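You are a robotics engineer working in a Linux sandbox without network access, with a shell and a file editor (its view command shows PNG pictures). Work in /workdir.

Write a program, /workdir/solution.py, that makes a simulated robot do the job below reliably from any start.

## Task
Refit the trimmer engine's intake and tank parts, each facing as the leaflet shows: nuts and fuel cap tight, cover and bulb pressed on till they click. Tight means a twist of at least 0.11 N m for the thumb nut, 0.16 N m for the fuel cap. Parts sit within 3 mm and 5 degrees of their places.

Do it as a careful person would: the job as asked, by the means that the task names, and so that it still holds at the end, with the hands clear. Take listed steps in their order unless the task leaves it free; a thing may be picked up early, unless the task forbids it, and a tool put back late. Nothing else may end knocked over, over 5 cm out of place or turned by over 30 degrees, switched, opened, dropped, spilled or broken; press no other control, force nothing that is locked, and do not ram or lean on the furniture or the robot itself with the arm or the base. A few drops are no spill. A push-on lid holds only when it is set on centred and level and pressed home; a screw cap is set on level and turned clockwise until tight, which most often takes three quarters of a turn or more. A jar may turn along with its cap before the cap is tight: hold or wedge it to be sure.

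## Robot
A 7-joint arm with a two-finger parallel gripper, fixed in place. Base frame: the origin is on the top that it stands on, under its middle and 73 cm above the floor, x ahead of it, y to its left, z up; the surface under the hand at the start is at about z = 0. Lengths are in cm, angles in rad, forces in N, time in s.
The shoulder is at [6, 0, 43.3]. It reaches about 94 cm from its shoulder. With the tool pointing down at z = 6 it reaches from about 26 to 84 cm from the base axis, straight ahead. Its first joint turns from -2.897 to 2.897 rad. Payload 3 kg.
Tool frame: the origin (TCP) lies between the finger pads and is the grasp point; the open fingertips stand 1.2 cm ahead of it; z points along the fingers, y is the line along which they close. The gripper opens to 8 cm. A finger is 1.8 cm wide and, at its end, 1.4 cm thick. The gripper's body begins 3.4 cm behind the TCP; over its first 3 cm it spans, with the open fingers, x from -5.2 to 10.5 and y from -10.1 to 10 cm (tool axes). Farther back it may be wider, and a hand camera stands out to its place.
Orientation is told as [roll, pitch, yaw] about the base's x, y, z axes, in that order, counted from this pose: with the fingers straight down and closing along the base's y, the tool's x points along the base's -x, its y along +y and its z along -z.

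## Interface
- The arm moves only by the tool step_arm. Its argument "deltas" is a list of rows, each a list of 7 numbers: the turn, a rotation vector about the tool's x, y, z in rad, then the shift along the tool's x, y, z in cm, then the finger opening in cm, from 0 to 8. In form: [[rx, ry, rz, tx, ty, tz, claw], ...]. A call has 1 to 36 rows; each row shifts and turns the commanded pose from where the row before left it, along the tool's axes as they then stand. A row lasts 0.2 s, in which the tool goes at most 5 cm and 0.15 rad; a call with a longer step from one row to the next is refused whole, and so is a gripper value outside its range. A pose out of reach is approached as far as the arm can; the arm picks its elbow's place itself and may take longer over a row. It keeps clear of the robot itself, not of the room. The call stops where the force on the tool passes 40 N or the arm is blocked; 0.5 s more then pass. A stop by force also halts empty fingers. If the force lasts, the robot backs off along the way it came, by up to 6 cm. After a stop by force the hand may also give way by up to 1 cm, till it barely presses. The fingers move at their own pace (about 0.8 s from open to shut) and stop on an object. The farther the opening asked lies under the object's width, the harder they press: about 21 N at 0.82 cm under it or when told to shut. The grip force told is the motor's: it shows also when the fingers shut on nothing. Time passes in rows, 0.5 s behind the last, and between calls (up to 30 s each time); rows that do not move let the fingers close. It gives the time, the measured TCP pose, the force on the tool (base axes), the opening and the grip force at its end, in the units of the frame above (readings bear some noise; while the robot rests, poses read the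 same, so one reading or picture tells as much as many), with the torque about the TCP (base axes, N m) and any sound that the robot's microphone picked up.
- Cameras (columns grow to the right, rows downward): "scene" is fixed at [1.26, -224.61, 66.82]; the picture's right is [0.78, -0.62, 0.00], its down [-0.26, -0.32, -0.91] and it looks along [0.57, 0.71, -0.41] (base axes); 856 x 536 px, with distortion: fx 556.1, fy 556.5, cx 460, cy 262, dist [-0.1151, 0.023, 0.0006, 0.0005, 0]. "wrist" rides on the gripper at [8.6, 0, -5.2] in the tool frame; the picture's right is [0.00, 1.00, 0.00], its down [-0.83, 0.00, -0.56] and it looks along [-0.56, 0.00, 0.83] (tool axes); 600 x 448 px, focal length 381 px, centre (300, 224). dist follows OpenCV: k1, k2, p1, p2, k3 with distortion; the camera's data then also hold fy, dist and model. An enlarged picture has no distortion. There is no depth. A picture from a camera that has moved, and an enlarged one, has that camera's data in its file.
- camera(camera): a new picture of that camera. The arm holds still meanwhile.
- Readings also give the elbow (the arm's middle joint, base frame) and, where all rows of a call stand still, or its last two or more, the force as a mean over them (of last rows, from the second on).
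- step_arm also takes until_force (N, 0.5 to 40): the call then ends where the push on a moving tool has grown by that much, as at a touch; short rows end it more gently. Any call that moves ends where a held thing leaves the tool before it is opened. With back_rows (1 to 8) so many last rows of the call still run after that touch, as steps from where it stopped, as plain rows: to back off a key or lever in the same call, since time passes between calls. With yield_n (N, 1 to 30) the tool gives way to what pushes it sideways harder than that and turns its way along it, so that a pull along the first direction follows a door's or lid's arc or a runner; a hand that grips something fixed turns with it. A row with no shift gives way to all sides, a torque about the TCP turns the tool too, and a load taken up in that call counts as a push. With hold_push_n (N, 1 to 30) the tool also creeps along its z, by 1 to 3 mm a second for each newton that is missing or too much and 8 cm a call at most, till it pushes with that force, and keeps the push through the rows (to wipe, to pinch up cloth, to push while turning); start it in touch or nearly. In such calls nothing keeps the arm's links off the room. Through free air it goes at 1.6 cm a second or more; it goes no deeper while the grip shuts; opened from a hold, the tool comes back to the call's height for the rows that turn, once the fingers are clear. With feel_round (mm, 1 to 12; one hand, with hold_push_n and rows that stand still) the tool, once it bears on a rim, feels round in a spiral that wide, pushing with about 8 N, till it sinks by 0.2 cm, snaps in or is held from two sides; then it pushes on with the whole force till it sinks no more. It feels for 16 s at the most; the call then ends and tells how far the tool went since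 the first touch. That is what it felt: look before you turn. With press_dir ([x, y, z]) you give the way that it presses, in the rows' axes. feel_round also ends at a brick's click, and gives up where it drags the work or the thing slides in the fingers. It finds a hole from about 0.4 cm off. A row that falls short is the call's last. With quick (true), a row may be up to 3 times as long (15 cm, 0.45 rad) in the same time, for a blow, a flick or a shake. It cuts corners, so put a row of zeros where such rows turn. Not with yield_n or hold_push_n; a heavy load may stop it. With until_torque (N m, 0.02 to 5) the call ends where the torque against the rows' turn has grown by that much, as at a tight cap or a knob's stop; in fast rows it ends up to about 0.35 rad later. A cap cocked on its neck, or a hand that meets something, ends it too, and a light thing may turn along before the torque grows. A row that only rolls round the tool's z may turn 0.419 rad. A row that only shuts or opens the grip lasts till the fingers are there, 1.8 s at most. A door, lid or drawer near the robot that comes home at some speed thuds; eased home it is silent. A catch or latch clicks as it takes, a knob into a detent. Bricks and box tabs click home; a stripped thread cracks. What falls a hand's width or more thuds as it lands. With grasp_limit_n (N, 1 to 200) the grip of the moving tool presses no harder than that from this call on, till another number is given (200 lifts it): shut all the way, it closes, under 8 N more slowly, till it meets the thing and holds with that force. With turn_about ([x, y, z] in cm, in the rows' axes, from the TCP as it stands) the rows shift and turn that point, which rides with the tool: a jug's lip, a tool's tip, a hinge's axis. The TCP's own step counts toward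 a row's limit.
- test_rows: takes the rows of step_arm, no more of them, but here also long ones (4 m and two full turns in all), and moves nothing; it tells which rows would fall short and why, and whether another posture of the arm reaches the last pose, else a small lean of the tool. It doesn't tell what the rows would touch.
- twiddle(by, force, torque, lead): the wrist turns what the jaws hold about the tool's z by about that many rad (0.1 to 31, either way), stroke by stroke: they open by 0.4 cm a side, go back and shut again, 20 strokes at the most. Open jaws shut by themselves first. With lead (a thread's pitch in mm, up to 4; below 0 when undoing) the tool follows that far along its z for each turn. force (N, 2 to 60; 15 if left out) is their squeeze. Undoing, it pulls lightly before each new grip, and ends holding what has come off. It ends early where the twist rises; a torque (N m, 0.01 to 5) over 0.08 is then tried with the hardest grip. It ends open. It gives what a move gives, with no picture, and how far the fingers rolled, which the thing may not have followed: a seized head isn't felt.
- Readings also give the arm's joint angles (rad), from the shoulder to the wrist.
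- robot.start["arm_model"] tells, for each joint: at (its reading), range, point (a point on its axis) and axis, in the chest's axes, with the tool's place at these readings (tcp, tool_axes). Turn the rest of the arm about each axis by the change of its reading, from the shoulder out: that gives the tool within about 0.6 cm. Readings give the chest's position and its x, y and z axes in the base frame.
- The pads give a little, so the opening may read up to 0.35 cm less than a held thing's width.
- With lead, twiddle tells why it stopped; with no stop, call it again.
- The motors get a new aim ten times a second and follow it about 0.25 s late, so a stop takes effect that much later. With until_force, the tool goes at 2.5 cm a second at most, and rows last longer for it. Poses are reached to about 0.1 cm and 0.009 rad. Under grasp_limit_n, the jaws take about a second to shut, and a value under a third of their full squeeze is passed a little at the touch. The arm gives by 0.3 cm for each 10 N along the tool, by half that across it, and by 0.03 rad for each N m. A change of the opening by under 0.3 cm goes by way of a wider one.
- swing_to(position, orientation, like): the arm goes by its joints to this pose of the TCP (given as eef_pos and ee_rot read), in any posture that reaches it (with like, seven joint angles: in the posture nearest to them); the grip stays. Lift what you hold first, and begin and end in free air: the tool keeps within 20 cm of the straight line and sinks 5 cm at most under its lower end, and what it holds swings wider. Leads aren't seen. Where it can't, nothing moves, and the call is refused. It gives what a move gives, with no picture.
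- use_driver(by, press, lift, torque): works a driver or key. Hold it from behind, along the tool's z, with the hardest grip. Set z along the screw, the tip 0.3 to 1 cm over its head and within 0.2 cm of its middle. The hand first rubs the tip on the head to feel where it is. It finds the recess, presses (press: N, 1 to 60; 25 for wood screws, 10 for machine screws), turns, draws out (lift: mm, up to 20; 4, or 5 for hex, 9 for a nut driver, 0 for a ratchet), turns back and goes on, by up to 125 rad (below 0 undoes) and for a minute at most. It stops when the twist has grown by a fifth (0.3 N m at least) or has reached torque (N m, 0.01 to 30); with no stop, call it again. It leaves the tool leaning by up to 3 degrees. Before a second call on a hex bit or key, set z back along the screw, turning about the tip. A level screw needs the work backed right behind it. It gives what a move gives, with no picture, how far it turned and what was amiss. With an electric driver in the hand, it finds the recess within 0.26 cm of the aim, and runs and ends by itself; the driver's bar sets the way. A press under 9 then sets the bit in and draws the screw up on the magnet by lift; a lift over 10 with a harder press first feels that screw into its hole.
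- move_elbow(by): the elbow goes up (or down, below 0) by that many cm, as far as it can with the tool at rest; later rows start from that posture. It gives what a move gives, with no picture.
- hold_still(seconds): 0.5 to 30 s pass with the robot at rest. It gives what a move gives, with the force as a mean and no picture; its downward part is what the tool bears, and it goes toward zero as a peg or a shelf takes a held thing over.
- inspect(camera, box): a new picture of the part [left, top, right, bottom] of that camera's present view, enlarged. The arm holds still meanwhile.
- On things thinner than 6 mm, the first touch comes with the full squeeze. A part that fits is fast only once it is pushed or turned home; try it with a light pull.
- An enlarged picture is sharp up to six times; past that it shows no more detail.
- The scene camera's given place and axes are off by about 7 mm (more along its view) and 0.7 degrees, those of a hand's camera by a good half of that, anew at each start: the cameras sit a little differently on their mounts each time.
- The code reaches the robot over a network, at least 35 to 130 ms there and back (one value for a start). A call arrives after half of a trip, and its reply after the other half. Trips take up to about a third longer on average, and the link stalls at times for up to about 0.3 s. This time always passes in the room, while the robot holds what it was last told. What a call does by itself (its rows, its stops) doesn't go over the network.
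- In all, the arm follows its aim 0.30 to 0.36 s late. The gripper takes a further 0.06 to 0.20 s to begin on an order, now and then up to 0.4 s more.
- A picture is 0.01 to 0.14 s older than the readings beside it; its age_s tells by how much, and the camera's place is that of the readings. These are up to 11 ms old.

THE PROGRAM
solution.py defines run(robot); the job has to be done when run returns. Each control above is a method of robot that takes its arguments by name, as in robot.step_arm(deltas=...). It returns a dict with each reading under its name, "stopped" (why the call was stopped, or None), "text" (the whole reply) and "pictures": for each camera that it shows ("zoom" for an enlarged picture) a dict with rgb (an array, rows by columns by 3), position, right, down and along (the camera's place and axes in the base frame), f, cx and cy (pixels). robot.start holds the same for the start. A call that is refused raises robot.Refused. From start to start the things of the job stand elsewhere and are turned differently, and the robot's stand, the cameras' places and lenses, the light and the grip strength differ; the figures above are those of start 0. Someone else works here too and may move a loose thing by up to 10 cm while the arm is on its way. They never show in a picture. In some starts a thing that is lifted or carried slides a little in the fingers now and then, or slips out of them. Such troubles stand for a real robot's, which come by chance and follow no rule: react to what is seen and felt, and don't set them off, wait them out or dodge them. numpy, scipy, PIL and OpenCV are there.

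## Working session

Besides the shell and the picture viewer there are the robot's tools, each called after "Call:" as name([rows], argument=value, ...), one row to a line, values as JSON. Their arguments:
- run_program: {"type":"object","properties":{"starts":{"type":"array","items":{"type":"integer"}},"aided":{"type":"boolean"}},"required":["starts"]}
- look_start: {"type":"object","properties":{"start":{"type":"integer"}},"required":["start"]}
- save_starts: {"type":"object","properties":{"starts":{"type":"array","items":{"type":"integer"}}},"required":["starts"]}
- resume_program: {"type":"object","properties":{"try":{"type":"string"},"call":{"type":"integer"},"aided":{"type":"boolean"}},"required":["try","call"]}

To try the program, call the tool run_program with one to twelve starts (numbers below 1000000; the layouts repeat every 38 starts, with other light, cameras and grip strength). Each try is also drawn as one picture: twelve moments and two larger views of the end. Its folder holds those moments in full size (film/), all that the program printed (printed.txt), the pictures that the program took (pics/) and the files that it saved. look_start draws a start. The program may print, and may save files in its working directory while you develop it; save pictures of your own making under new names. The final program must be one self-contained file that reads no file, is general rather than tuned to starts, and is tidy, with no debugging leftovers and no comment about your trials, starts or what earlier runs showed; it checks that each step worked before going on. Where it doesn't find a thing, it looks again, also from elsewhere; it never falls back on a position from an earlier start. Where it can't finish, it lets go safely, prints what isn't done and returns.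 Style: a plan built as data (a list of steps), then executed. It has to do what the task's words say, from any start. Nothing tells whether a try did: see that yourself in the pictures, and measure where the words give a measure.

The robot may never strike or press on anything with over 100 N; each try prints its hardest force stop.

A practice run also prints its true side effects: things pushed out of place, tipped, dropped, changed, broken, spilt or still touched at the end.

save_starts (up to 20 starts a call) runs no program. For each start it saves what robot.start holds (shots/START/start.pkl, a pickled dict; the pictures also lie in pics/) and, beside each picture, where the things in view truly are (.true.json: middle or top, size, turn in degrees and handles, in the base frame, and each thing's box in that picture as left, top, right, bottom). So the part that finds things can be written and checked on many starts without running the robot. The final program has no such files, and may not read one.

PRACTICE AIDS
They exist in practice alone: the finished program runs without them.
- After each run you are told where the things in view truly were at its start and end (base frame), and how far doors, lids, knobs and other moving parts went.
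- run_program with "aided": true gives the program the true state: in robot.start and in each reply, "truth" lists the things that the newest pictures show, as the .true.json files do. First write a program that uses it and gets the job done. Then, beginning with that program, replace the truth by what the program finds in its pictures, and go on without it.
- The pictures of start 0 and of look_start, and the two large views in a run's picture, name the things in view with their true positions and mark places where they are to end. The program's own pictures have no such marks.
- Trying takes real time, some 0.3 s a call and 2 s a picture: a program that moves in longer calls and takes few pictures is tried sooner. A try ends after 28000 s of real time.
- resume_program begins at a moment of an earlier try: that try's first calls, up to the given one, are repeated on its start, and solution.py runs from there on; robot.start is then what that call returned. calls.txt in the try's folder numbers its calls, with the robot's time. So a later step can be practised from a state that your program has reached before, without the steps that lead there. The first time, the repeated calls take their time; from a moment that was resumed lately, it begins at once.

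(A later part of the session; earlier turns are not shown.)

```bash
cd /workdir && ls && wc -l src/*.py && cat mkt.sh && cat src/a_head.py src/b_shapes.py src/c_parts.py
```

```text
dev
lg.sh
mk.sh
mkt.sh
pics
rec.sh
runs
shots
solution.py
src
start0
sum.sh
tab.py
   70 src/a_head.py
  180 src/b_shapes.py
  138 src/c_parts.py
  253 src/d_view.py
   60 src/e_find.py
  113 src/e_stray.py
  219 src/f_arm.py
  107 src/g_grasp.py
   32 src/g_plan.py
  191 src/h_bench.py
  353 src/i_job.py
 1716 total
#!/bin/bash
cd /workdir; cat src/*.py dev/trace.py ${1:+dev/$1.py} > solution.py; python3 -c "import ast;ast.parse(open('solution.py').read())"
"""Refit the trimmer engine's intake and tank parts in the leaflet's order.

Lengths are in cm, angles in rad, forces in N.  A pose is a 4 x 4 matrix.
"""
from contextlib import suppress
from dataclasses import dataclass, replace
from functools import cached_property, lru_cache
from itertools import cycle, product

import cv2
import numpy as np
from numpy.lib.stride_tricks import sliding_window_view
from scipy.spatial.transform import Rotation


# ---------------------------------------------------------------- poses

UP = np.array([0.0, 0.0, 1.0])
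FINGERS_DOWN = np.diag([-1.0, 1.0, -1.0, 1.0])


def pose(place=(0, 0, 0), turn=(0, 0, 0)):
    result = np.eye(4)
    result[:3, :3] = cv2.Rodrigues(np.array(turn, float))[0]
    result[:3, 3] = place
    return result


def upright(place, yaw=0.0):
    return pose(place, (0, 0, yaw))


def tool_pose(place, yaw, pitch=0.0, roll=0.0):
    return upright(place, yaw) @ pose(turn=(0, pitch, 0)) @ pose(turn=(roll, 0, 0)) @ FINGERS_DOWN


def inverse(frame):
    return np.linalg.inv(frame)


def shifted(frame, by):
    return pose(by) @ frame


def apply(frame, points):
    return np.asarray(points, float) @ frame[:3, :3].T + frame[:3, 3]


def offset(frame, other):
    """Shift and rotation vector from one pose to another, in the first one's axes."""
    step = inverse(frame) @ other
    return np.r_[step[:3, 3], Rotation.from_matrix(step[:3, :3]).as_rotvec()]


def yaw_of(frame):
    return float(np.arctan2(-frame[0, 1], frame[1, 1]))


def tilt_of(frame):
    return float(np.arccos(np.clip(frame[2, 2], -1, 1)))


def first_of(pair):
    return pair[0]


def wrap(angle, period=2 * np.pi):
    return (angle + period / 2) % period - period / 2


# ---------------------------------------------------------------- shapes

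MESH = 0.4      # between the points that stand for a solid when room is measured


def line(start, end, spacing=0.2, margin=0.12):
    """Points along an edge, short of its ends; each row holds place and direction."""
    start, end = np.array(start, float), np.array(end, float)
    length = np.linalg.norm(end - start)
    if length < 3 * margin:
        return np.zeros((0, 6))
    way = (end - start) / length
    steps = np.linspace(margin, length - margin, int(length / spacing + 0.25) + 1)
    return np.c_[start + steps[:, None] * way, np.tile(way, (len(steps), 1))]


def ring(radius, level, x=0.0, y=0.0, count=10):
    angles = np.linspace(0, 2 * np.pi, count, endpoint=False)
    return np.c_[x + radius * np.cos(angles), y + radius * np.sin(angles), np.full(count, level)]


def slab(origins, rays, low, high):
    """Where rays enter and leave the space between two parallel planes."""
    rays = np.where(np.abs(rays) < 1e-9, 1e-9, rays)
    first, second = (low - origins) / rays, (high - origins) / rays
    return np.minimum(first, second), np.maximum(first, second)


@dataclass
class Block:
    """A box.  Without height it is a flat outline that hides nothing."""
    length: float
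    width: float
    top: float
    bottom: float = None
    x: float = 0.0
    y: float = 0.0

    @cached_property
    def corner_pairs(self):
        corners = [(self.x + a * self.length / 2, self.y + b * self.width / 2)
                   for a, b in ((1, 1), (-1, 1), (-1, -1), (1, -1))]
        pairs = []
        for here, there in zip(corners, corners[1:] + corners[:1]):
            pairs.append(((*here, self.top), (*there, self.top)))
            if self.bottom is not None:
                pairs += [((*here, self.bottom), (*there, self.bottom)), ((*here, self.bottom), (*here, self.top))]
        return np.array(pairs)

    @cached_property
    def lines(self):
        return np.vstack([line(start, end) for start, end in self.corner_pairs])

    @cached_property
    def wire(self):
        return np.vstack([np.linspace(start, end, int(np.linalg.norm(end - start) / MESH) + 2)
                          for start, end in self.corner_pairs])

    @cached_property
    def middle(self):
        return np.array([self.x, self.y, (self.top + self.bottom) / 2])

    @cached_property
    def half(self):
        return np.array([self.length, self.width, self.top - self.bottom]) / 2

    def edges(self, eye):
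        return self.lines

    def hides(self, points, eye, grow):
        enter, leave = slab(points - self.middle, eye - points, -self.half - grow, self.half + grow)
        return np.maximum(enter.max(1), 0) < np.minimum(leave.min(1), 1)

    def distance(self, points):
        return np.maximum.reduce([np.abs(points[:, n] - self.middle[n]) - self.half[n] for n in range(3)])


@dataclass
class Round:
    """An upright cylinder.  Without height it is a flat circle that hides nothing."""
    radius: float
    top: float
    bottom: float = None
    x: float = 0.0
    y: float = 0.0

    @cached_property
    def wire(self):
        levels = np.linspace(self.bottom, self.top, int((self.top - self.bottom) / max(MESH, self.radius / 2)) + 2)
        return np.vstack([ring(self.radius, level, self.x, self.y, 24) for level in levels])

    def edges(self, eye):
        angles = np.linspace(0, 2 * np.pi, 20 if self.radius < 0.45 else 40, endpoint=False)
        cos, sin = np.cos(angles), np.sin(angles)
        levels = [self.top] if self.bottom is None else [self.top, self.bottom]
        rows = [np.c_[self.x + self.radius * cos, self.y + self.radius * sin, z + 0 * cos, -sin, cos, 0 * cos]
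                for z in levels]
        away = np.hypot(eye[0] - self.x, eye[1] - self.y)
        if self.bottom is not None and away > self.radius + 0.2 * abs(eye[2] - self.top):
            for side in (1, -1):
                angle = np.arctan2(eye[1] - self.y, eye[0] - self.x) + side * np.arccos(self.radius / away)
                foot = (self.x + self.radius * np.cos(angle), self.y + self.radius * np.sin(angle))
                rows.append(line((*foot, self.bottom), (*foot, self.top), 0.15))
        return np.vstack(rows)

    def hides(self, points, eye, grow):
        rays, starts = eye - points, points[:, :2] - (self.x, self.y)
        square = (rays[:, :2] ** 2).sum(1) + 1e-12
        nearest = -(starts * rays[:, :2]).sum(1) / square
        spread = nearest ** 2 - ((starts ** 2).sum(1) - (self.radius + grow) ** 2) / square
        spread = np.sqrt(np.maximum(spread, 0))
        enter, leave = slab(points[:, 2], rays[:, 2], self.bottom - grow, self.top + grow)
        return np.maximum(np.maximum(enter, nearest - spread), 0) < np.minimum(leave, nearest + spread)

    def distance(self, points):
        return np.maximum.reduce([np.hypot(points[:, 0] - self.x, points[:, 1] - self.y) - self.radius,
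                                  points[:, 2] - self.top, self.bottom - points[:, 2]])


class Dome(Round):
    """A cylinder that ends in a half ball; only its outline is drawn."""

    def edges(self, eye):
        middle = np.array([self.x, self.y, self.top - self.radius])
        sight = (eye - middle) / np.linalg.norm(eye - middle)
        side = np.cross(UP + (1e-6, 0, 0), sight)
        side /= np.linalg.norm(side)
        angles = np.linspace(0, np.pi, 24)[:, None]
        outward = np.cos(angles) * side + np.sin(angles) * np.cross(sight, side)
        return np.vstack([np.c_[middle + self.radius * outward, np.cross(sight, outward)],
                          Round(self.radius, self.bottom, None, self.x, self.y).edges(eye)])

    def hides(self, points, eye, grow):
        middle = np.array([self.x, self.y, self.top - self.radius])
        rays = (eye - points) / np.linalg.norm(eye - points, axis=1, keepdims=True)
        ball = np.linalg.norm(np.cross(middle - points, rays), axis=1) < self.radius - 0.03
        return ball | Round(self.radius, middle[2], self.bottom, self.x, self.y).hides(points, eye, grow)


class Barrel(Round):
    """A cylinder on its side, never drawn: what are x, y and z to an upright one are y, z and x to it."""

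    @cached_property
    def wire(self):
        return np.roll(super().wire, 1, -1)

    def hides(self, points, eye, grow):
        return super().hides(np.roll(points, -1, -1), np.roll(eye, -1), grow)

    def distance(self, points):
        return super().distance(np.roll(points, -1, -1))


def solids(shape):
    return [piece for piece in shape if piece.bottom is not None]


def hidden(shape, points, eye, grow=-0.01):
    result = np.zeros(len(points), bool)
    for piece in solids(shape):
        result |= piece.hides(points, eye, grow)
    return result


def distances(shape, frame, points):
    """From a shape to each point; below zero inside it."""
    local = apply(inverse(frame), points)
    return np.minimum.reduce([piece.distance(local) for piece in solids(shape)])


def wire(shape, frame=np.eye(4)):
    """Points along the edges of a shape's solids, corners included."""
    return apply(frame, np.vstack([piece.wire for piece in solids(shape)]))


def skeleton(shape, frame):
    """Points spread over all that is drawn of a shape."""
    return apply(frame, np.vstack([piece.edges(100 * UP)[::3, :3] for piece in shape]))


# ---------------------------------------------------------------- the kit

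@dataclass(eq=False)
class Part:
    """A part in its own frame: origin in the middle of its underside, x along its stud holes."""
    name: str
    shape: list
    marks: list             # (colour, points that show it)
    height: float
    radius: float           # of a circle round all of it
    period: float           # the turn after which it looks the same again; 0 if it is round
    width: float = 0.0      # between the pads
    tips: float = 0.0       # height of the fingertips over its underside
    across: float = 0.0     # yaw of the hand against it
    rests: tuple = (0.0,)   # heights over the work board at which it may lie
    two_sided: bool = False     # it is the same again when turned over about its y
    rim: tuple = ()             # solids that it takes up beyond those that are drawn

    @cached_property
    def bulk(self):
        return [*solids(self.shape), *self.rim]

    @cached_property
    def middle(self):
        return (wire(self.bulk).min(0) + wire(self.bulk).max(0)) / 2

    @cached_property
    def core(self):
        """Some points well inside it."""
        points = np.vstack([0.7 * piece.wire + 0.3 * piece.wire.mean(0) for piece in solids(self.shape)[:2]])
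        return points[np.linspace(0, len(points) - 1, 37).astype(int)]


def bores(top, holes=((0.32, 2.0), (0.32, -2.0), (0.65, 0.0))):
    return [Round(radius, level, x=x) for radius, x in holes for level in (top, 0)]


def dots(xs, ys, level):
    return np.array([(x, y, level) for x in xs for y in ys], float)


def border(x, y, level):
    return np.vstack([dots((-x, -x / 3, x / 3, x), (-y, y), level), dots((-x, x), (-y / 2, y / 2), level)])


HALF, WHOLE = np.pi, 2 * np.pi
RIBS = 1.8

GASKET = Part("intake gasket", [Block(5.58, 3.16, 0.15, 0), *bores(0.15)],
              [("green", border(2.4, 1.2, 0.15))],
              0.15, 3.3, HALF, width=3.2, tips=-0.7, rests=(RIBS, 0.0), two_sided=True)
SPACER = Part("spacer block", [Block(5.58, 3.18, 1.6, 0), *bores(1.6)],
              [("maroon", border(2.4, 1.2, 1.6))],
              1.6, 3.3, HALF, width=3.2, tips=0.4, two_sided=True)
CARBURETTOR = Part("carburettor",
                   [Block(5.38, 3.18, 2.8, 0), Block(3.37, 3.88, 2.57, 0.23), Block(0.6, 0.65, 1.7, 1.1, y=2.27),
                    *[Block(0.38, 1.25, 1.59, 1.21, x, -2.57) for x in (-0.8, 0.8)], *bores(2.8)],
                   [("steel", border(2.3, 1.2, 2.8)), ("brass", dots((-0.85, 0.85), (-2.5, -2.8), 1.4))],
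                   2.8, 3.3, WHOLE, width=5.4, tips=1.0, across=np.pi / 2, two_sided=True)
CHOKE = Part("choke plate",
             [Block(5.6, 3.38, 0.48, 0), Block(2.2, 0.97, 0.45, 0.05, x=3.9), Block(0.65, 1.35, 1.45, 0.05, x=5.27),
              *bores(0.48)],
             [("steel", border(2.4, 1.3, 0.48)), ("orange", dots((3.5, 4.3, 5.1), (0,), 0.48))],
             1.5, 5.7, WHOLE, width=3.4, tips=-0.45, rests=(RIBS, 0.0))
AIR_BOX = Part("air box", [Block(8.77, 5.37, 0.8, 0), Block(8.2, 4.78, 1.38), Block(7.82, 4.42, 1.38), *bores(0.8)],
               [("black", border(3.9, 2.2, 0.8)), ("black", dots((-3, -1, 1, 3), (-1, 1), 0.8))],
               1.4, 5.2, HALF, width=5.4, tips=0.12, rim=(Block(8.2, 4.78, 1.38, 0.8),))
NUT = Part("thumb nut", [Round(0.75, 1.8, 0.3), Round(0.8, 0.25, 0.03), Round(0.74, 0), *bores(1.8, ((0.28, 0),))],
           [("brass", ring(0.5, 1.8))],
           1.8, 0.8, 0.0, width=1.5, tips=0.85)
FILTER = Part("air filter", [Block(7.48, 4.08, 2.0, 0), *bores(2.0, ((0.98, 2.0), (0.98, -2.0)))],
              [("yellow", border(3.3, 1.6, 2.0))],
              2.0, 4.3, HALF, width=4.1, tips=0.85, two_sided=True)
COVER = Part("filter cover",
             [Block(8.74, 5.34, 2.6, 0), Block(8.3, 4.9, 2.82), Block(8.3, 4.9, 0),
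              *[Block(0.285, 3.0, 2.84, x=0.675 * slot) for slot in range(-4, 5)]],
             [("red", border(3.8, 2.1, 2.8))],
             2.8, 5.2, HALF, width=5.4, tips=0.9)
STRAINER = Part("fuel strainer", [Round(1.55, 2.5, 1.67), Round(1.16, 1.67, 0), Round(1.04, 2.5)],
                [("white", ring(1.26, 2.5))],
                2.5, 1.6, 0.0, width=3.05, tips=1.2)
BULB = Part("primer bulb", [Round(1.19, 1.22, 0), Dome(0.98, 2.71, 1.22)],
            [("blue", ring(0.6, 2.0))],
            2.7, 1.2, 0.0, width=2.35, tips=0.15)
CAP = Part("fuel cap", [Round(2.15, 2.68, 0), Round(1.75, 0)],
           [("black", ring(1.7, 2.7)), ("black", ring(0.8, 2.7))],
           2.9, 2.2, 0.0, width=4.25, tips=0.9, rim=(Round(1.5, 2.9, 2.68),))

# The engine's frame: origin in the intake port, x towards the drive shaft, y away from the tank.
STUD_TIP = 6.8
NECK = (-2.8, -14.3)
PRIMER = (3.6, -14.3)
CRANK = (-6.6, -4.3)    # y and z of the crankshaft
BOARD = -9.8
BOARD_TOP = 1.2         # over the bench

INTAKE = [Block(5.58, 3.18, 0), Round(0.66, 0), Round(0.228, 6.7, 0, x=2.0), Round(0.228, 6.7, 0, x=-2.0)]
TANK = [Round(1.6, 0.22, None, *NECK), Round(1.24, 0.22, None, *NECK),
        Round(1.19, -0.98, -1.56, *PRIMER), Round(0.57, -0.18, -0.98, *PRIMER)]
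ENGINE = Part("trimmer engine", INTAKE + TANK,
              [("black", ring(0.7, -1.0, *PRIMER)), ("cream", ring(1.75, -1.5, *PRIMER)),
               ("cream", dots((-4.6, -1.0, 1.0), (-16.4, -12.2), -1.5)),
               ("red", dots((-3.6, -6.8), (-7.8, -6.8, -5.8), -0.5)), ("steel", dots((-1.2, 1.2), (-1.1, 1.1), 0))],
              0.0, 18.0, WHOLE)
STUDS = [Round(0.25, STUD_TIP, 0, x=x) for x in (-2.0, 2.0)]
ENGINE_BULK = [Block(26, 26, -8.6, BOARD, 0.5, -5.3),                                       # base plate
               Block(11.2, 5.6, -1.55, -8.6, 0.1, -14.3),                                   # tank
               Round(1.6, 0.22, -1.55, *NECK), Round(1.19, -0.18, -1.55, *PRIMER),
               Block(5, 1.5, -3, -8.6, 0, -10.8),                                           # its bracket
               Barrel(4.15, -2.9, -7.5, *CRANK), Barrel(3.3, 2.8, -2.9, *CRANK),            # shroud, crankcase
               Barrel(3.7, 5.3, 2.8, *CRANK), Barrel(2.8, 7.2, 5.3, *CRANK),                # flywheel, clutch
               Barrel(2.0, 8.2, 7.2, *CRANK), Barrel(1.5, 11.8, 8.2, *CRANK),               # shaft
               Block(3.0, 6.0, -5.2, -8.6, 9.0, CRANK[0]),                                  # its cradle
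               Block(8.4, 8.3, 0, -8.6, 0.8, 0.6),                                          # cylinder
               Block(4.5, 1.4, -2, -8.6, -5.3, -0.7), Block(2, 3, -3, -8.6, 0, 5.8),        # starter grip, plug
               *STUDS]
WORK_BOARD = Block(76, 34, BOARD, BOARD - BOARD_TOP, y=-6.7)
BENCH_TOP = Block(120, 70, BOARD - BOARD_TOP, BOARD - 10)

# The two ribs that a thin part rests on, in that part's frame.
STAND = [Block(0.7, 2.5, 0, -RIBS, x) for x in (-1.25, 1.25)]


@lru_cache
def fingers(gap):
    """In the tool's frame."""
    return [piece for side in (1, -1)
            for piece in (Block(1.8, 1.45, 1.2, -1.0, y=side * (gap / 2 + 0.725)),
                          Block(2.1, 2.0, -1.0, -3.4, y=side * (gap / 2 + 1.6)))]


PALM = [Block(6.6, 20.2, -3.3, -14), Block(15.7, 10, -3.3, -14, x=2.65), Round(6.0, -14, -28)]


def hand(gap):
    return fingers(round(gap, 1)) + PALM
```

```bash
cd /workdir && cat src/g_grasp.py src/g_plan.py
```

```text
# ---------------------------------------------------------------- ways to hold a part

PLAYS = (0.4, 0.8, 1.6)     # by how much the fingers may be opened beyond a part
LEANS = np.arange(-22, 31) * 0.05
UPWARD = np.array([tool_pose((0, 0, 0), 0, lean)[2, :3] for lean in LEANS])     # in the tool's axes, at each lean
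UNDERSIDE = (wire(hand(4)) @ UPWARD.T).min(0)                                   # of the hand, at each lean


@dataclass(frozen=True, eq=False)
class Grasp:
    tool: np.ndarray    # in the part's frame
    width: float
    play: float = PLAYS[-1]


class Room:
    """Things to keep clear of, each a shape with its pose."""

    def __init__(self, things):
        self.things = things
        self.wire = np.vstack([wire(*thing) for thing in things])

    def distances(self, points):
        return np.minimum.reduce([distances(*thing, points) for thing in self.things])

    def left(self, shape, frame):
        """How far a shape stays from all of them."""
        return min(self.distances(wire(shape, frame)).min(), distances(shape, frame, self.wire).min())

    def crowding(self, tool, gap):
        """A cost for bringing the hand down to a pose, where its tips may just touch what is under them."""
        if self.left(hand(gap), backed(tool, 0.15)) < 0.1:
            return np.inf
        least = min(self.left(hand(gap), backed(tool, by)) for by in (1, 3))
        return 0.3 * max(1 - least, 0) if least > 0.1 else np.inf


def backed(tool, by):
    """The pose so many cm up, in the plane in which the open fingers pass a part."""
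    way = UP - tool[2, 1] * tool[:3, 1]
    return shifted(tool, by * way / np.linalg.norm(way))


def fitting_grasps(part):
    """The grasps in which a part can be fitted, each after its cost."""
    turns = np.arange(0, WHOLE - 0.01, HALF if part.period else np.pi / 12)
    leans = np.arange(-3, 4) / 10 if part.period else np.arange(-5, 6) / 10
    for turn, lean, tips in product(turns, leans, {part.tips, max(part.tips, 0.0)}):
        if lean == 0 or tips == part.tips:
            tool = tool_pose(UP * (tips + 1.2 * np.cos(lean) + 0.9 * abs(np.sin(lean))), part.across + turn, lean)
            yield 2 * abs(lean) + tips - part.tips, Grasp(shifted(tool, -tool[:3, 2] * (0.6, 0.6, 0)), part.width)


def closing_lines(part, frame):
    """Lines along which the fingers may close on a lying part, each after whether it is square to its sides."""
    if part.period:
        lines = np.vstack([np.eye(3), -np.eye(3)])
    else:
        lines = apply(upright((0, 0, 0), np.arctan2(frame[2, 1], frame[2, 0])), ring(1, 0, count=24))
    square = [line for line in lines @ frame[:3, :3].T if abs(line[2]) < 0.65]
    skew = [line for line in ring(1, 0, count=24) if all(line @ other < 0.995 for other in square)]
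    return [(True, line) for line in square] + [(False, line) for line in skew]


def any_grasps(part, frame):
    """Grasps that are good enough to move a part, after their cost with that of the best way to set it down."""
    points = wire(part.bulk, frame)
    for square, line in closing_lines(part, frame):
        level = tool_pose(apply(frame, part.middle), np.arctan2(-line[0], line[1]), 0, np.arcsin(line[2]))
        for lean in np.arange(-1.0, 1.01, 0.1 if square else 0.2):
            tool = level @ pose(turn=(0, lean, 0))
            local = apply(inverse(tool), points)
            for share in np.arange(-0.75, 0.76, 0.25 if square else 0.375):
                aside = share * np.abs(local[:, 0]).max()
                _, across, along = local[np.abs(local[:, 0] - aside) < 0.65].T
                width = np.ptp(across)
                touch = max(along[across < across.min() + 0.06].min(), along[across > across.max() - 0.06].min())
                for bite in (1.3, 0.8, 0.5, 0.3, 0.15) if width < 7.6 else ():
                    place = (aside, across.min() + width / 2, touch + bite - 1.2)
                    grasp = Grasp(inverse(frame) @ tool @ pose(place), width)
                    if part.period or width > part.width - 0.06 or not square:
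                        cost = 0.5 * abs(lean) + 0.12 * aside ** 2 + 0.25 / bite + (0 if square else 1.5)
                        yield cost + settings(part, grasp)[0, 0], grasp


def raking_grasps(part, frame):
    """Grasps in which one finger of the wide open hand reaches behind a part, to rake it out of a corner."""
    points = wire(part.bulk, frame)
    for yaw, lean, roll in product(np.arange(0, WHOLE, np.pi / 12), np.arange(-0.9, 1, 0.3), np.arange(-0.6, 0.7, 0.2)):
        tool = tool_pose(apply(frame, part.middle), yaw, lean, roll)
        local, side = apply(inverse(tool), points), -np.sign(tool[2, 1] + 1e-3)
        _, across, along = (local[np.abs(local[:, 0]) < 0.65] * (1, side, 1)).T
        touch = along[across > across.max() - 0.3].min()
        for bite in (1.2, 0.6):
            place = (0, side * (across.max() - 3.75), touch + bite - 1.2)
            yield 0.5 * abs(lean) + 2 * abs(roll) + 0.5 / bite, Grasp(inverse(frame) @ tool @ pose(place), 7.5)


def settings(part, grasp):
    """Ways to set a held part down, the most upright first: rows of cost, lean and height of the tool."""
    upward = UPWARD @ grasp.tool[:3, :3].T
    tilts = np.arccos(np.clip(np.abs(upward[:, 2]) if part.two_sided else upward[:, 2], -1, 1))
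    feet = ((wire(part.bulk) - grasp.tool[:3, 3]) @ upward.T).min(0)
    costs = 2 * tilts + 0.5 * np.abs(LEANS) + 2 * np.maximum(feet - UNDERSIDE, 0)
    return np.c_[costs, LEANS, -np.minimum(feet, UNDERSIDE)][costs.argsort()]


# ---------------------------------------------------------------- the plan

@dataclass(frozen=True, eq=False)
class Step:
    part: Part
    seat: tuple             # where the part's origin belongs, in the engine's frame
    entry: float            # height over the seat at which it first meets the engine
    perch: float = 0.0      # height over the seat at which it rests until it is fastened
    press: float = 0.0      # the push with which it is made to click
    twist: float = 0.0      # N m at which it is tight
    lead: float = 0.0       # of its thread
    in_box: bool = False    # it lines up with the air box, which the nuts may have turned a little


BOX_SEAT, FLOOR = 5.0, 5.8

PLAN = [
    Step(GASKET, (0, 0, 0.0), entry=STUD_TIP),
    Step(SPACER, (0, 0, 0.15), entry=STUD_TIP - 0.15),
    Step(CARBURETTOR, (0, 0, 1.75), entry=STUD_TIP - 1.75),
    Step(CHOKE, (0, 0, 4.55), entry=STUD_TIP - 4.55),
    Step(AIR_BOX, (0, 0, BOX_SEAT), entry=STUD_TIP - BOX_SEAT),
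    Step(NUT, (2.0, 0, FLOOR), entry=STUD_TIP - FLOOR, perch=0.54, twist=0.11, lead=0.08),
    Step(NUT, (-2.0, 0, FLOOR), entry=STUD_TIP - FLOOR, perch=0.54, twist=0.11, lead=0.08),
    Step(FILTER, (0, 0, FLOOR), entry=1.8, in_box=True),
    Step(COVER, (0, 0, FLOOR), entry=2.0, perch=0.58, press=20, in_box=True),
    Step(STRAINER, (*NECK, -1.45), entry=1.7),
    Step(BULB, (*PRIMER, -1.0), entry=0.85, perch=0.2, press=12),
    Step(CAP, (*NECK, -1.33), entry=2.4, perch=0.61, twist=0.16, lead=0.3),
]
```

```bash
cd /workdir && cat src/f_arm.py src/h_bench.py
```

```text
# ---------------------------------------------------------------- the arm

SHOULDER = np.array([6.0, 0.0, 43.3])
FOLDED, STRETCHED = 22.5, 70.3          # least and greatest distance from the shoulder to the wrist
ROLL_MIDDLE, ROLL_RANGE = 0.785, 2.6    # the hand's yaw against the arm's heading


class Trouble(Exception):
    """A step did not go as planned."""


def heading(place):
    return float(np.arctan2(place[1] - SHOULDER[1], place[0] - SHOULDER[0]))


def roll_of(tool):
    """How far the wrist is rolled from the middle of its range."""
    return wrap(yaw_of(tool) - heading(tool[:3, 3]) - ROLL_MIDDLE)


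def wrist(tool):
    """Where the forearm ends."""
    flange = tool[:3, 3] - 20.7 * tool[:3, 2]
    inward = tool[:3, :2] @ ((SHOULDER - flange) @ tool[:3, :2])
    return flange + 8.8 * inward / np.linalg.norm(inward)


def stretch(tool):
    return float(np.linalg.norm(wrist(tool) - SHOULDER))


def comfortable(tool):
    return FOLDED < stretch(tool) < STRETCHED and abs(roll_of(tool)) < ROLL_RANGE


def strain(tool):
    """How awkward a pose is for the arm."""
    angle = heading(tool[:3, 3])
    if not comfortable(tool) or tool[:2, 2] @ (np.cos(angle), np.sin(angle)) > 0.72:
        return np.inf
    return 0.02 * (roll_of(tool) + 0.5) ** 2 + 0.2 * max(stretch(tool) - STRETCHED + 1, 0)


def eased(tool):
    """The pose, moved out from the base as far as it takes to keep the elbow from folding up."""
    angle = heading(tool[:3, 3])
    while stretch(tool) < np.interp(tool[2, 3], (6, 22), (FOLDED, FOLDED + 6)):
        tool = shifted(tool, (0.2 * np.cos(angle), 0.2 * np.sin(angle), 0))
    return tool


def route(start, end, height):
    """Poses that lead up to a height, across and down again."""
    corners = [start, *(shifted(tool, UP * max(height - tool[2, 3], 0)) for tool in (start, end)), end]
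    legs = [between(here, there, 3.0) for here, there in zip(corners, corners[1:]) if not np.allclose(here, there)]
    return [eased(tool) for leg in legs for tool in leg] or [end]


def between(start, end, pace):
    """Poses along a straight line, at most `pace` cm apart, turning the way the wrist allows."""
    yaws = [heading(tool[:3, 3]) + ROLL_MIDDLE + roll_of(tool) for tool in (start, end)]
    first, last = (np.r_[tool[:3, 3], yaw, offset(upright(tool[:3, 3], yaw), tool @ FINGERS_DOWN)[3:]]
                   for tool, yaw in zip((start, end), yaws))
    way = last - first
    count = int(max(np.linalg.norm(way[:3]) / pace, (abs(way[3]) + np.linalg.norm(way[4:])) / 0.14)) + 1
    stations = (first + way * (step + 1) / count for step in range(count))
    return [upright(at[:3], at[3]) @ pose(turn=at[4:]) @ FINGERS_DOWN for at in stations]


class Arm:
    """Moves the tool.  `aim` follows the commanded pose, which is steadier than single readings."""

    def __init__(self, robot):
        self.robot, self.opening, self.clicks = robot, 8.0, 0
        self.note(robot.start)
        self.adopt()

    def call(self, control, **arguments):
        try:
            return getattr(self.robot, control)(**arguments)
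        except self.robot.Refused as refusal:
            raise Trouble(f"{control} was refused ({refusal})") from refusal

    def note(self, reply):
        self.reply = reply
        self.tool = pose(reply["eef_pos"], Rotation.from_euler("xyz", reply["ee_rot"]).as_rotvec()) @ FINGERS_DOWN
        self.gap = float(reply["finger_gap"])
        self.clicks += any(line.startswith("heard") and ("snap" in line or "click" in line)
                           for line in reply["text"].splitlines())
        return reply

    def adopt(self):
        """Start afresh from the last reading, after a move whose end the robot chose."""
        self.aim, self.doubt = self.tool, np.array([0.07, 0.003]) ** 2

    def blend(self, travel, scatter):
        self.doubt += (self.doubt[1] * travel ** 2 + 0.005 ** 2, 0.0002 ** 2)
        gain = self.doubt / (self.doubt + np.array([scatter, 0.003]) ** 2)
        error = offset(self.aim, self.tool) * np.repeat(gain, 3)
        self.aim, self.doubt = self.aim @ pose(error[:3], error[3:]), self.doubt * (1 - gain)

    @property
    def place(self):
        return self.aim[:3, 3]

    def rows(self, targets, pace):
        rows, here = [], self.aim
        for target in targets:
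            for there in between(here, target, pace):
                step = offset(here, there)
                rows.append([*step[3:].round(3).tolist(), *step[:3].round(2).tolist(), self.opening])
                here = here @ pose(rows[-1][3:6], rows[-1][:3])
        return rows

    def still(self, count):
        return [[0.0] * 6 + [self.opening] for _ in range(count)]

    def send(self, rows, **options):
        """Run rows; tells why they were stopped, or None."""
        for first in range(0, len(rows), 36):
            some = rows[first:first + 36]
            way = [self.aim]
            for row in some:
                way.append(way[-1] @ pose(row[3:6], row[:3]))
            reply = self.note(self.call("step_arm", deltas=some, **options))
            stopped = reply["stopped"] or ("out of reach" if "out of reach" in reply["text"] else None)
            self.aim = way[-1]
            if "on the row's line" in reply["text"] and np.allclose(way[0][:3, :3], way[-1][:3, :3]):
                along = way[-1][:3, 3] - way[0][:3, 3]
                self.aim = shifted(way[-1], along * ((self.tool[:3, 3] - self.place) @ along) / (along @ along + 1e-9))
            elif stopped or "hold_push_n" in options:
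                self.adopt()
            if np.linalg.norm(self.tool[:3, 3] - self.place) > 1.5:
                self.adopt()
            if stopped:
                return stopped
        return None

    def push(self, target, pace, rest=2, **options):
        """A straight move that may end in touch."""
        stopped = self.send(self.rows([target], pace) + self.still(rest), **options)
        self.doubt[0] += 0.03 ** 2
        return stopped

    def go(self, *targets, pace=3.5, rest=2, **options):
        """A move through free air."""
        start = self.place
        stopped = self.send(self.rows(targets, pace) + self.still(rest), **options)
        if stopped:
            raise Trouble(f"a move was cut short ({stopped})")
        self.blend(np.linalg.norm(self.place - start), 0.03 if "yield_n" in options else 0.05 + 0.03 * pace)

    def creep(self, target):
        """A short, exact move that ends at any touch."""
        self.go(target, pace=0.2, yield_n=8, until_force=8)

    def travel(self, target, height):
        way = route(self.aim, target, height)
        if not self.reaches(way):
            raise Trouble("the way is out of reach")
        self.go(*way)

    def straighten(self, slack):
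        """Bring the elbow back over the line from the shoulder to the tool."""
        joints = self.reply["joint angles"]
        if abs(joints[2]) > slack:
            like = [heading(self.place), 0.2, 0.0, joints[3], 0.0, joints[5], -roll_of(self.aim) - ROLL_MIDDLE]
            angles = Rotation.from_matrix((self.aim @ FINGERS_DOWN)[:3, :3]).as_euler("xyz")
            with suppress(Trouble):
                self.note(self.call("swing_to", position=self.place.tolist(), orientation=angles.tolist(), like=like))
                self.adopt()

    def grip(self, opening, rest=2, **options):
        self.opening = round(float(np.clip(opening, 0, 8)), 2)
        return self.send(self.still(rest), **options)

    def reaches(self, way):
        stations = [self.aim, *way[::-(len(way) // 36 + 1)][::-1]]
        steps = [offset(here, there) for here, there in zip(stations, stations[1:])]
        rows = [[*step[3:].tolist(), *step[:3].tolist(), self.opening] for step in steps]
        return "every row is in reach" in self.call("test_rows", deltas=rows)["text"]


class Eyes:
    def __init__(self, arm):
        self.arm, self.lens = arm, Lens()
        self.pairs = []
        self.first = self.wide()
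        self.lens.compare(self.pairs)

    def view(self, picture):
        view = View(picture, self.lens, self.arm.gap)
        self.pairs.append((self.arm.tool, view.told))
        return view

    def wide(self):
        return self.view(self.arm.call("camera", camera="wrist")["pictures"]["wrist"])

    def close(self, points, margin):
        """An enlarged picture that holds these points and so many cm round them."""
        local = apply(inverse(self.arm.tool @ self.lens.nominal @ self.lens.mount), points)
        scales = self.first.focal / np.maximum(local[:, 2:], 3.0)
        size = self.first.size
        low = np.clip(((local[:, :2] - margin) * scales).min(0) + self.first.centre, 0, size)
        high = np.clip(((local[:, :2] + margin) * scales).max(0) + self.first.centre, 0, size)
        half = size / 2 * np.clip(max(((high - low) / size).max(), scales.mean() / 60), 1 / 6, 0.98)
        middle = np.clip((low + high) / 2, half, size - half)
        box = [int(round(value)) for value in (*(middle - half), *(middle + half))]
        return self.view(self.arm.call("inspect", camera="wrist", box=box)["pictures"]["zoom"])

    def study(self, shape, frame, margin=1.0):
        return self.close(skeleton(shape, frame), margin)

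    def aimed(self, point, distance, yaw, pitch):
        """The tool's pose from which the camera looks at a point."""
        camera = tool_pose((0, 0, 0), yaw, pitch) @ self.lens.nominal
        return tool_pose(point - distance * camera[:3, 2] - camera[:3, 3], yaw, pitch)


# ---------------------------------------------------------------- what lies where

LOOKOUTS = ((-24, -7), (-14, -20), (-14, 5), (0, -7), (24, -7), (14, -20), (36, -7), (14, 5))  # in the engine's frame


class Bench:
    """Looks round and keeps what is known of the engine and the parts."""

    def __init__(self, arm, eyes):
        self.arm, self.eyes = arm, eyes
        self.engine = None
        self.box = None         # the engine's frame as the tightened air box gives it
        self.loose = {}         # step: pose in which its part was last seen or left
        self.done = []
        self.stands = []        # poses of the ribs that thin parts were found on
        self.earlier = None     # the first pictures from the lookouts

    @property
    def cruise(self):
        """A height of the tool at which a held part clears the finished engine."""
        return self.engine[2, 3] + 12.5

    def seat(self, step):
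        return (self.box if step.in_box else self.engine) @ pose(step.seat)

    def others(self, step):
        """All known parts but this step's, with their poses."""
        places = {**self.loose, **{other: self.seat(other) for other in self.done}}
        return [(other.part, frame) for other, frame in places.items() if other is not step]

    def twins(self, step):
        return [(part.bulk, frame) for part, frame in self.others(step) if part.marks[0][0] == step.part.marks[0][0]]

    def room(self, step, ground=(WORK_BOARD, BENCH_TOP)):
        return Room([([*ENGINE_BULK, *ground], self.engine), *((STAND, frame) for frame in self.stands),
                     *((part.bulk, frame) for part, frame in self.others(step))])

    def trespass(self, tool):
        """How far hand and wrist reach, low down, behind or beside the board, where other things stand."""
        points = np.vstack([wire(PALM, tool), wrist(tool) + ring(8, -4)])
        x, y, z = (apply(inverse(self.engine), points) - WORK_BOARD.middle).T
        beyond = np.maximum(np.abs(x) - WORK_BOARD.half[0] - 0.7 * z, y - WORK_BOARD.half[1] - 0.4 * z)
        return float(np.minimum(beyond, 28 - z).max(initial=0))

    def hover(self, place):
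        self.arm.travel(tool_pose(place, heading(place) + 0.3), self.cruise)

    def rest(self, height=16):
        self.hover(apply(self.engine, (0, -7, height)))
        self.arm.straighten(0.3)

    def move_to_see(self, point, stances, height):
        """Take the first stance in reach (distance, yaw against the arm's heading, lean); tells if there was one."""
        for distance, turn, lean in stances:
            tool = self.eyes.aimed(point, distance, heading(point) + turn, lean)
            if self.engine is not None and self.trespass(tool):
                continue
            if comfortable(tool) and self.arm.reaches(route(self.arm.aim, tool, height)):
                self.arm.travel(tool, height)
                if tool[2, 3] > height + 2:
                    self.arm.straighten(0.5)
                return True
        return False

    def look_down(self, point, distance, height):
        """A wide picture of a spot on the bench, or None if the arm cannot get over it."""
        stances = [(distance, 0, lean) for lean in (0.5, 0.4, 0.3, 0.15, 0.0, 0.7)]
        return self.eyes.wide() if self.move_to_see(point, stances, height) else None

    def find_engine(self):
        for reach, angle in product((50, 35), (0, 0.7, -0.7, 1.3, -1.3)):
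            view = self.look_down(apply(upright(SHOULDER * (1, 1, 0), angle), (reach, 0, 0)), 55, 40)
            for score, frame in sightings(view, ENGINE, BOARD_TOP - BOARD, 2) if view else []:
                if score > 0.2:
                    self.engine, fit = fit_level(self.eyes.study(ENGINE.shape, frame, 2), ENGINE, frame, 1.5)
                    if fit > 0.2 and self.measure_engine():
                        return
        raise Trouble("the engine is not to be seen")

    def measure_engine(self):
        """Look at the engine from all round, to place it and to true up the camera."""
        arm, eyes, views = self.arm, self.eyes, []
        middle, facing = apply(self.engine, (0, -7, 0)), heading(self.engine[:3, 3])
        for turn, lean, distance in ((-1.2, 0.55, 30), (-1.2, 0, 26), (0.3, 0, 26), (1.1, 0.55, 30),
                                     (1.9, -0.15, 26), (3.0, 0, 26)):
            arm.travel(eyes.aimed(middle, distance, facing + turn, lean), self.cruise)
            views += [eyes.study(INTAKE, self.engine, 1.8), eyes.study(TANK, self.engine, 1.8)]
        eyes.lens.compare(eyes.pairs)
        apparent = []
        for view, shape in zip(views, cycle((INTAKE, TANK))):
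            pivot = pose(skeleton(shape, np.eye(4)).mean(0) * (1, 1, 0))
            frame = sweep(view, shape, self.engine, (2, 2, 0, 0, 0, 0.03), self.engine @ pivot, 0.15)
            apparent.append(refine([view], shape, frame, (0.5, 0.5, 0.7, 0.01, 0.01, 0.03), frame @ pivot))
        self.engine = calibrate(views, eyes.lens, ENGINE.shape, self.engine, (1, 0.5, 0.2, 0.1, 0.05), apparent)
        if np.median([support(view, ENGINE.shape, self.engine) for view in views]) < 0.45:
            eyes.lens.mount = np.eye(4)
            return False
        for shape, place, turns in ((INTAKE, (0, 0, 10), (3.0, 1.9, 0.3)), (TANK, (0, -14.3, 6), (1.9, 0.3))):
            for turn in turns:
                arm.travel(tool_pose(apply(self.engine, place), facing + turn), self.engine[2, 3] + 10)
                views.append(eyes.study(shape, self.engine))
        eyes.lens.compare(eyes.pairs)
        self.engine = calibrate(views, eyes.lens, ENGINE.shape, self.engine, (0.1, 0.06, 0.06, 0.04, 0.04, 0.03, 0.03))
        return True

    def measure_box(self):
        frame, views = self.engine @ pose(BOX_SEAT * UP), []
        for turn in (HALF, HALF / 2, -HALF / 2, 0):
            tool = tool_pose(frame[:3, 3] + 6 * UP, yaw_of(frame) + turn)
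            if comfortable(tool):
                self.arm.travel(tool, tool[2, 3])
                views.append(self.eyes.study(AIR_BOX.shape, frame))
        frame = refine(views, AIR_BOX.shape, frame, (0.15, 0.15, 0.03, 0, 0, 0.05))
        self.box = frame @ pose(-BOX_SEAT * UP)

    def survey(self, lost=None):
        """Find the parts that are still to be fitted.  What is lost, missing or moved is looked at from all round."""
        known, self.loose, views = self.loose, {}, []
        steps = [step for step in reversed(PLAN) if step not in self.done]
        try:
            for spot in LOOKOUTS:
                views.append(self.look_down(apply(self.engine, (*spot, BOARD)), 42, self.cruise))
                for step in steps:
                    if views[-1] and step not in self.loose:
                        self.spot(step, views[-1])
        finally:
            seen, self.loose = self.loose, {**known, **self.loose}
        if not self.earlier:
            self.earlier = views
            self.stands = [frame for frame in seen.values() if frame[2, 3] > self.engine[2, 3] + BOARD + RIBS / 2]
        for step in steps:
            moved = step in known and np.linalg.norm(self.loose[step][:3, 3] - known[step][:3, 3]) > 0.6
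            if step is lost or moved or step not in seen:
                self.hunt(step, [pair for pair in zip(views, self.earlier) if all(pair)])

    def spot(self, step, view):
        part, found = step.part, []
        for rest in part.rests:
            for score, frame in sightings(view, part, self.engine[2, 3] + BOARD + rest, 4):
                if score > 0.25 and self.vacant(frame) and view.shows(skeleton(part.shape, frame)).all():
                    frame, fit = fit_level(self.eyes.study(part.shape, frame, 1.5), part, frame, 0.9)
                    if fit > 0.5:
                        found.append((fit, frame))
                        break
        if found:
            self.loose[step] = max(found, key=lambda one: one[0])[1]

    def vacant(self, frame):
        """Whether no known thing stands at this place."""
        foot = np.array([[*frame[:2, 3], self.engine[2, 3] + BOARD]])
        return (distances(ENGINE_BULK, self.engine, foot)[0] > 0.01 and
                all(np.linalg.norm(frame[:2, 3] - other[:2, 3]) > step.part.width / 2 + 0.5
                    for step, other in self.loose.items()))

    def hunt(self, step, pairs):
        """Look for a part where it was last seen, then wherever something like it has turned up."""
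        places = [apply(self.loose[step], step.part.middle)] if step in self.loose else []
        best = 0.42
        for place in places + arrivals(pairs, step.part, self.engine, self.twins(step)):
            score, frame = self.examine(step, place)
            if score > best:
                best, self.loose[step] = score, frame
            if best > 0.62:
                return

    def examine(self, step, place):
        """Look at a place from all round; gives the credit and the pose of the part, were it there."""
        views = []
        for turn, lean in ((0, 0.6), (-1.2, 0.15), (0.1, 0.15), (1.6, 0.15), (3.0, 0.15)):
            stances = [(34, turn, lean), (42, turn, lean), (34, turn, lean - 0.35), (42, turn, lean + 0.25)]
            if self.move_to_see(place, stances, self.cruise):
                views.append(self.eyes.close(place[None], step.part.radius + 2.5))
        self.rest()
        return fit_anyhow(views, step.part, place, self.twins(step)) if len(views) > 1 else (0.0, None)

    def arrived(self, step):
        """Whether a part already lies on its seat, so that at the most it has to be fastened."""
        error = inverse(self.seat(step)) @ self.loose[step]
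        turn = wrap(yaw_of(error), step.part.period) if step.part.period else 0.0
        return np.hypot(*error[:2, 3]) < 0.22 and error[2, 3] < step.perch + 0.2 and max(tilt_of(error), abs(turn)) < 0.07

    def free_spots(self, step):
        """Places on the board at which a part may be set down, each after its cost."""
        spots = apply(self.engine, dots(np.arange(-32, 33, 1.5), np.arange(-17, 4, 1.5), BOARD))
        costs = np.interp(self.room(step, ()).distances(spots + 0.5 * UP) - step.part.radius, (-2, 1, 4), (9, 1, 0))
        costs += 0.02 * np.abs(np.linalg.norm((spots - SHOULDER)[:, :2], axis=1) - 50)
        for _ in range(10):
            yield costs.min(), spots[costs.argmin()]
            costs[np.linalg.norm(spots - spots[costs.argmin()], axis=1) < 4] = np.inf
```

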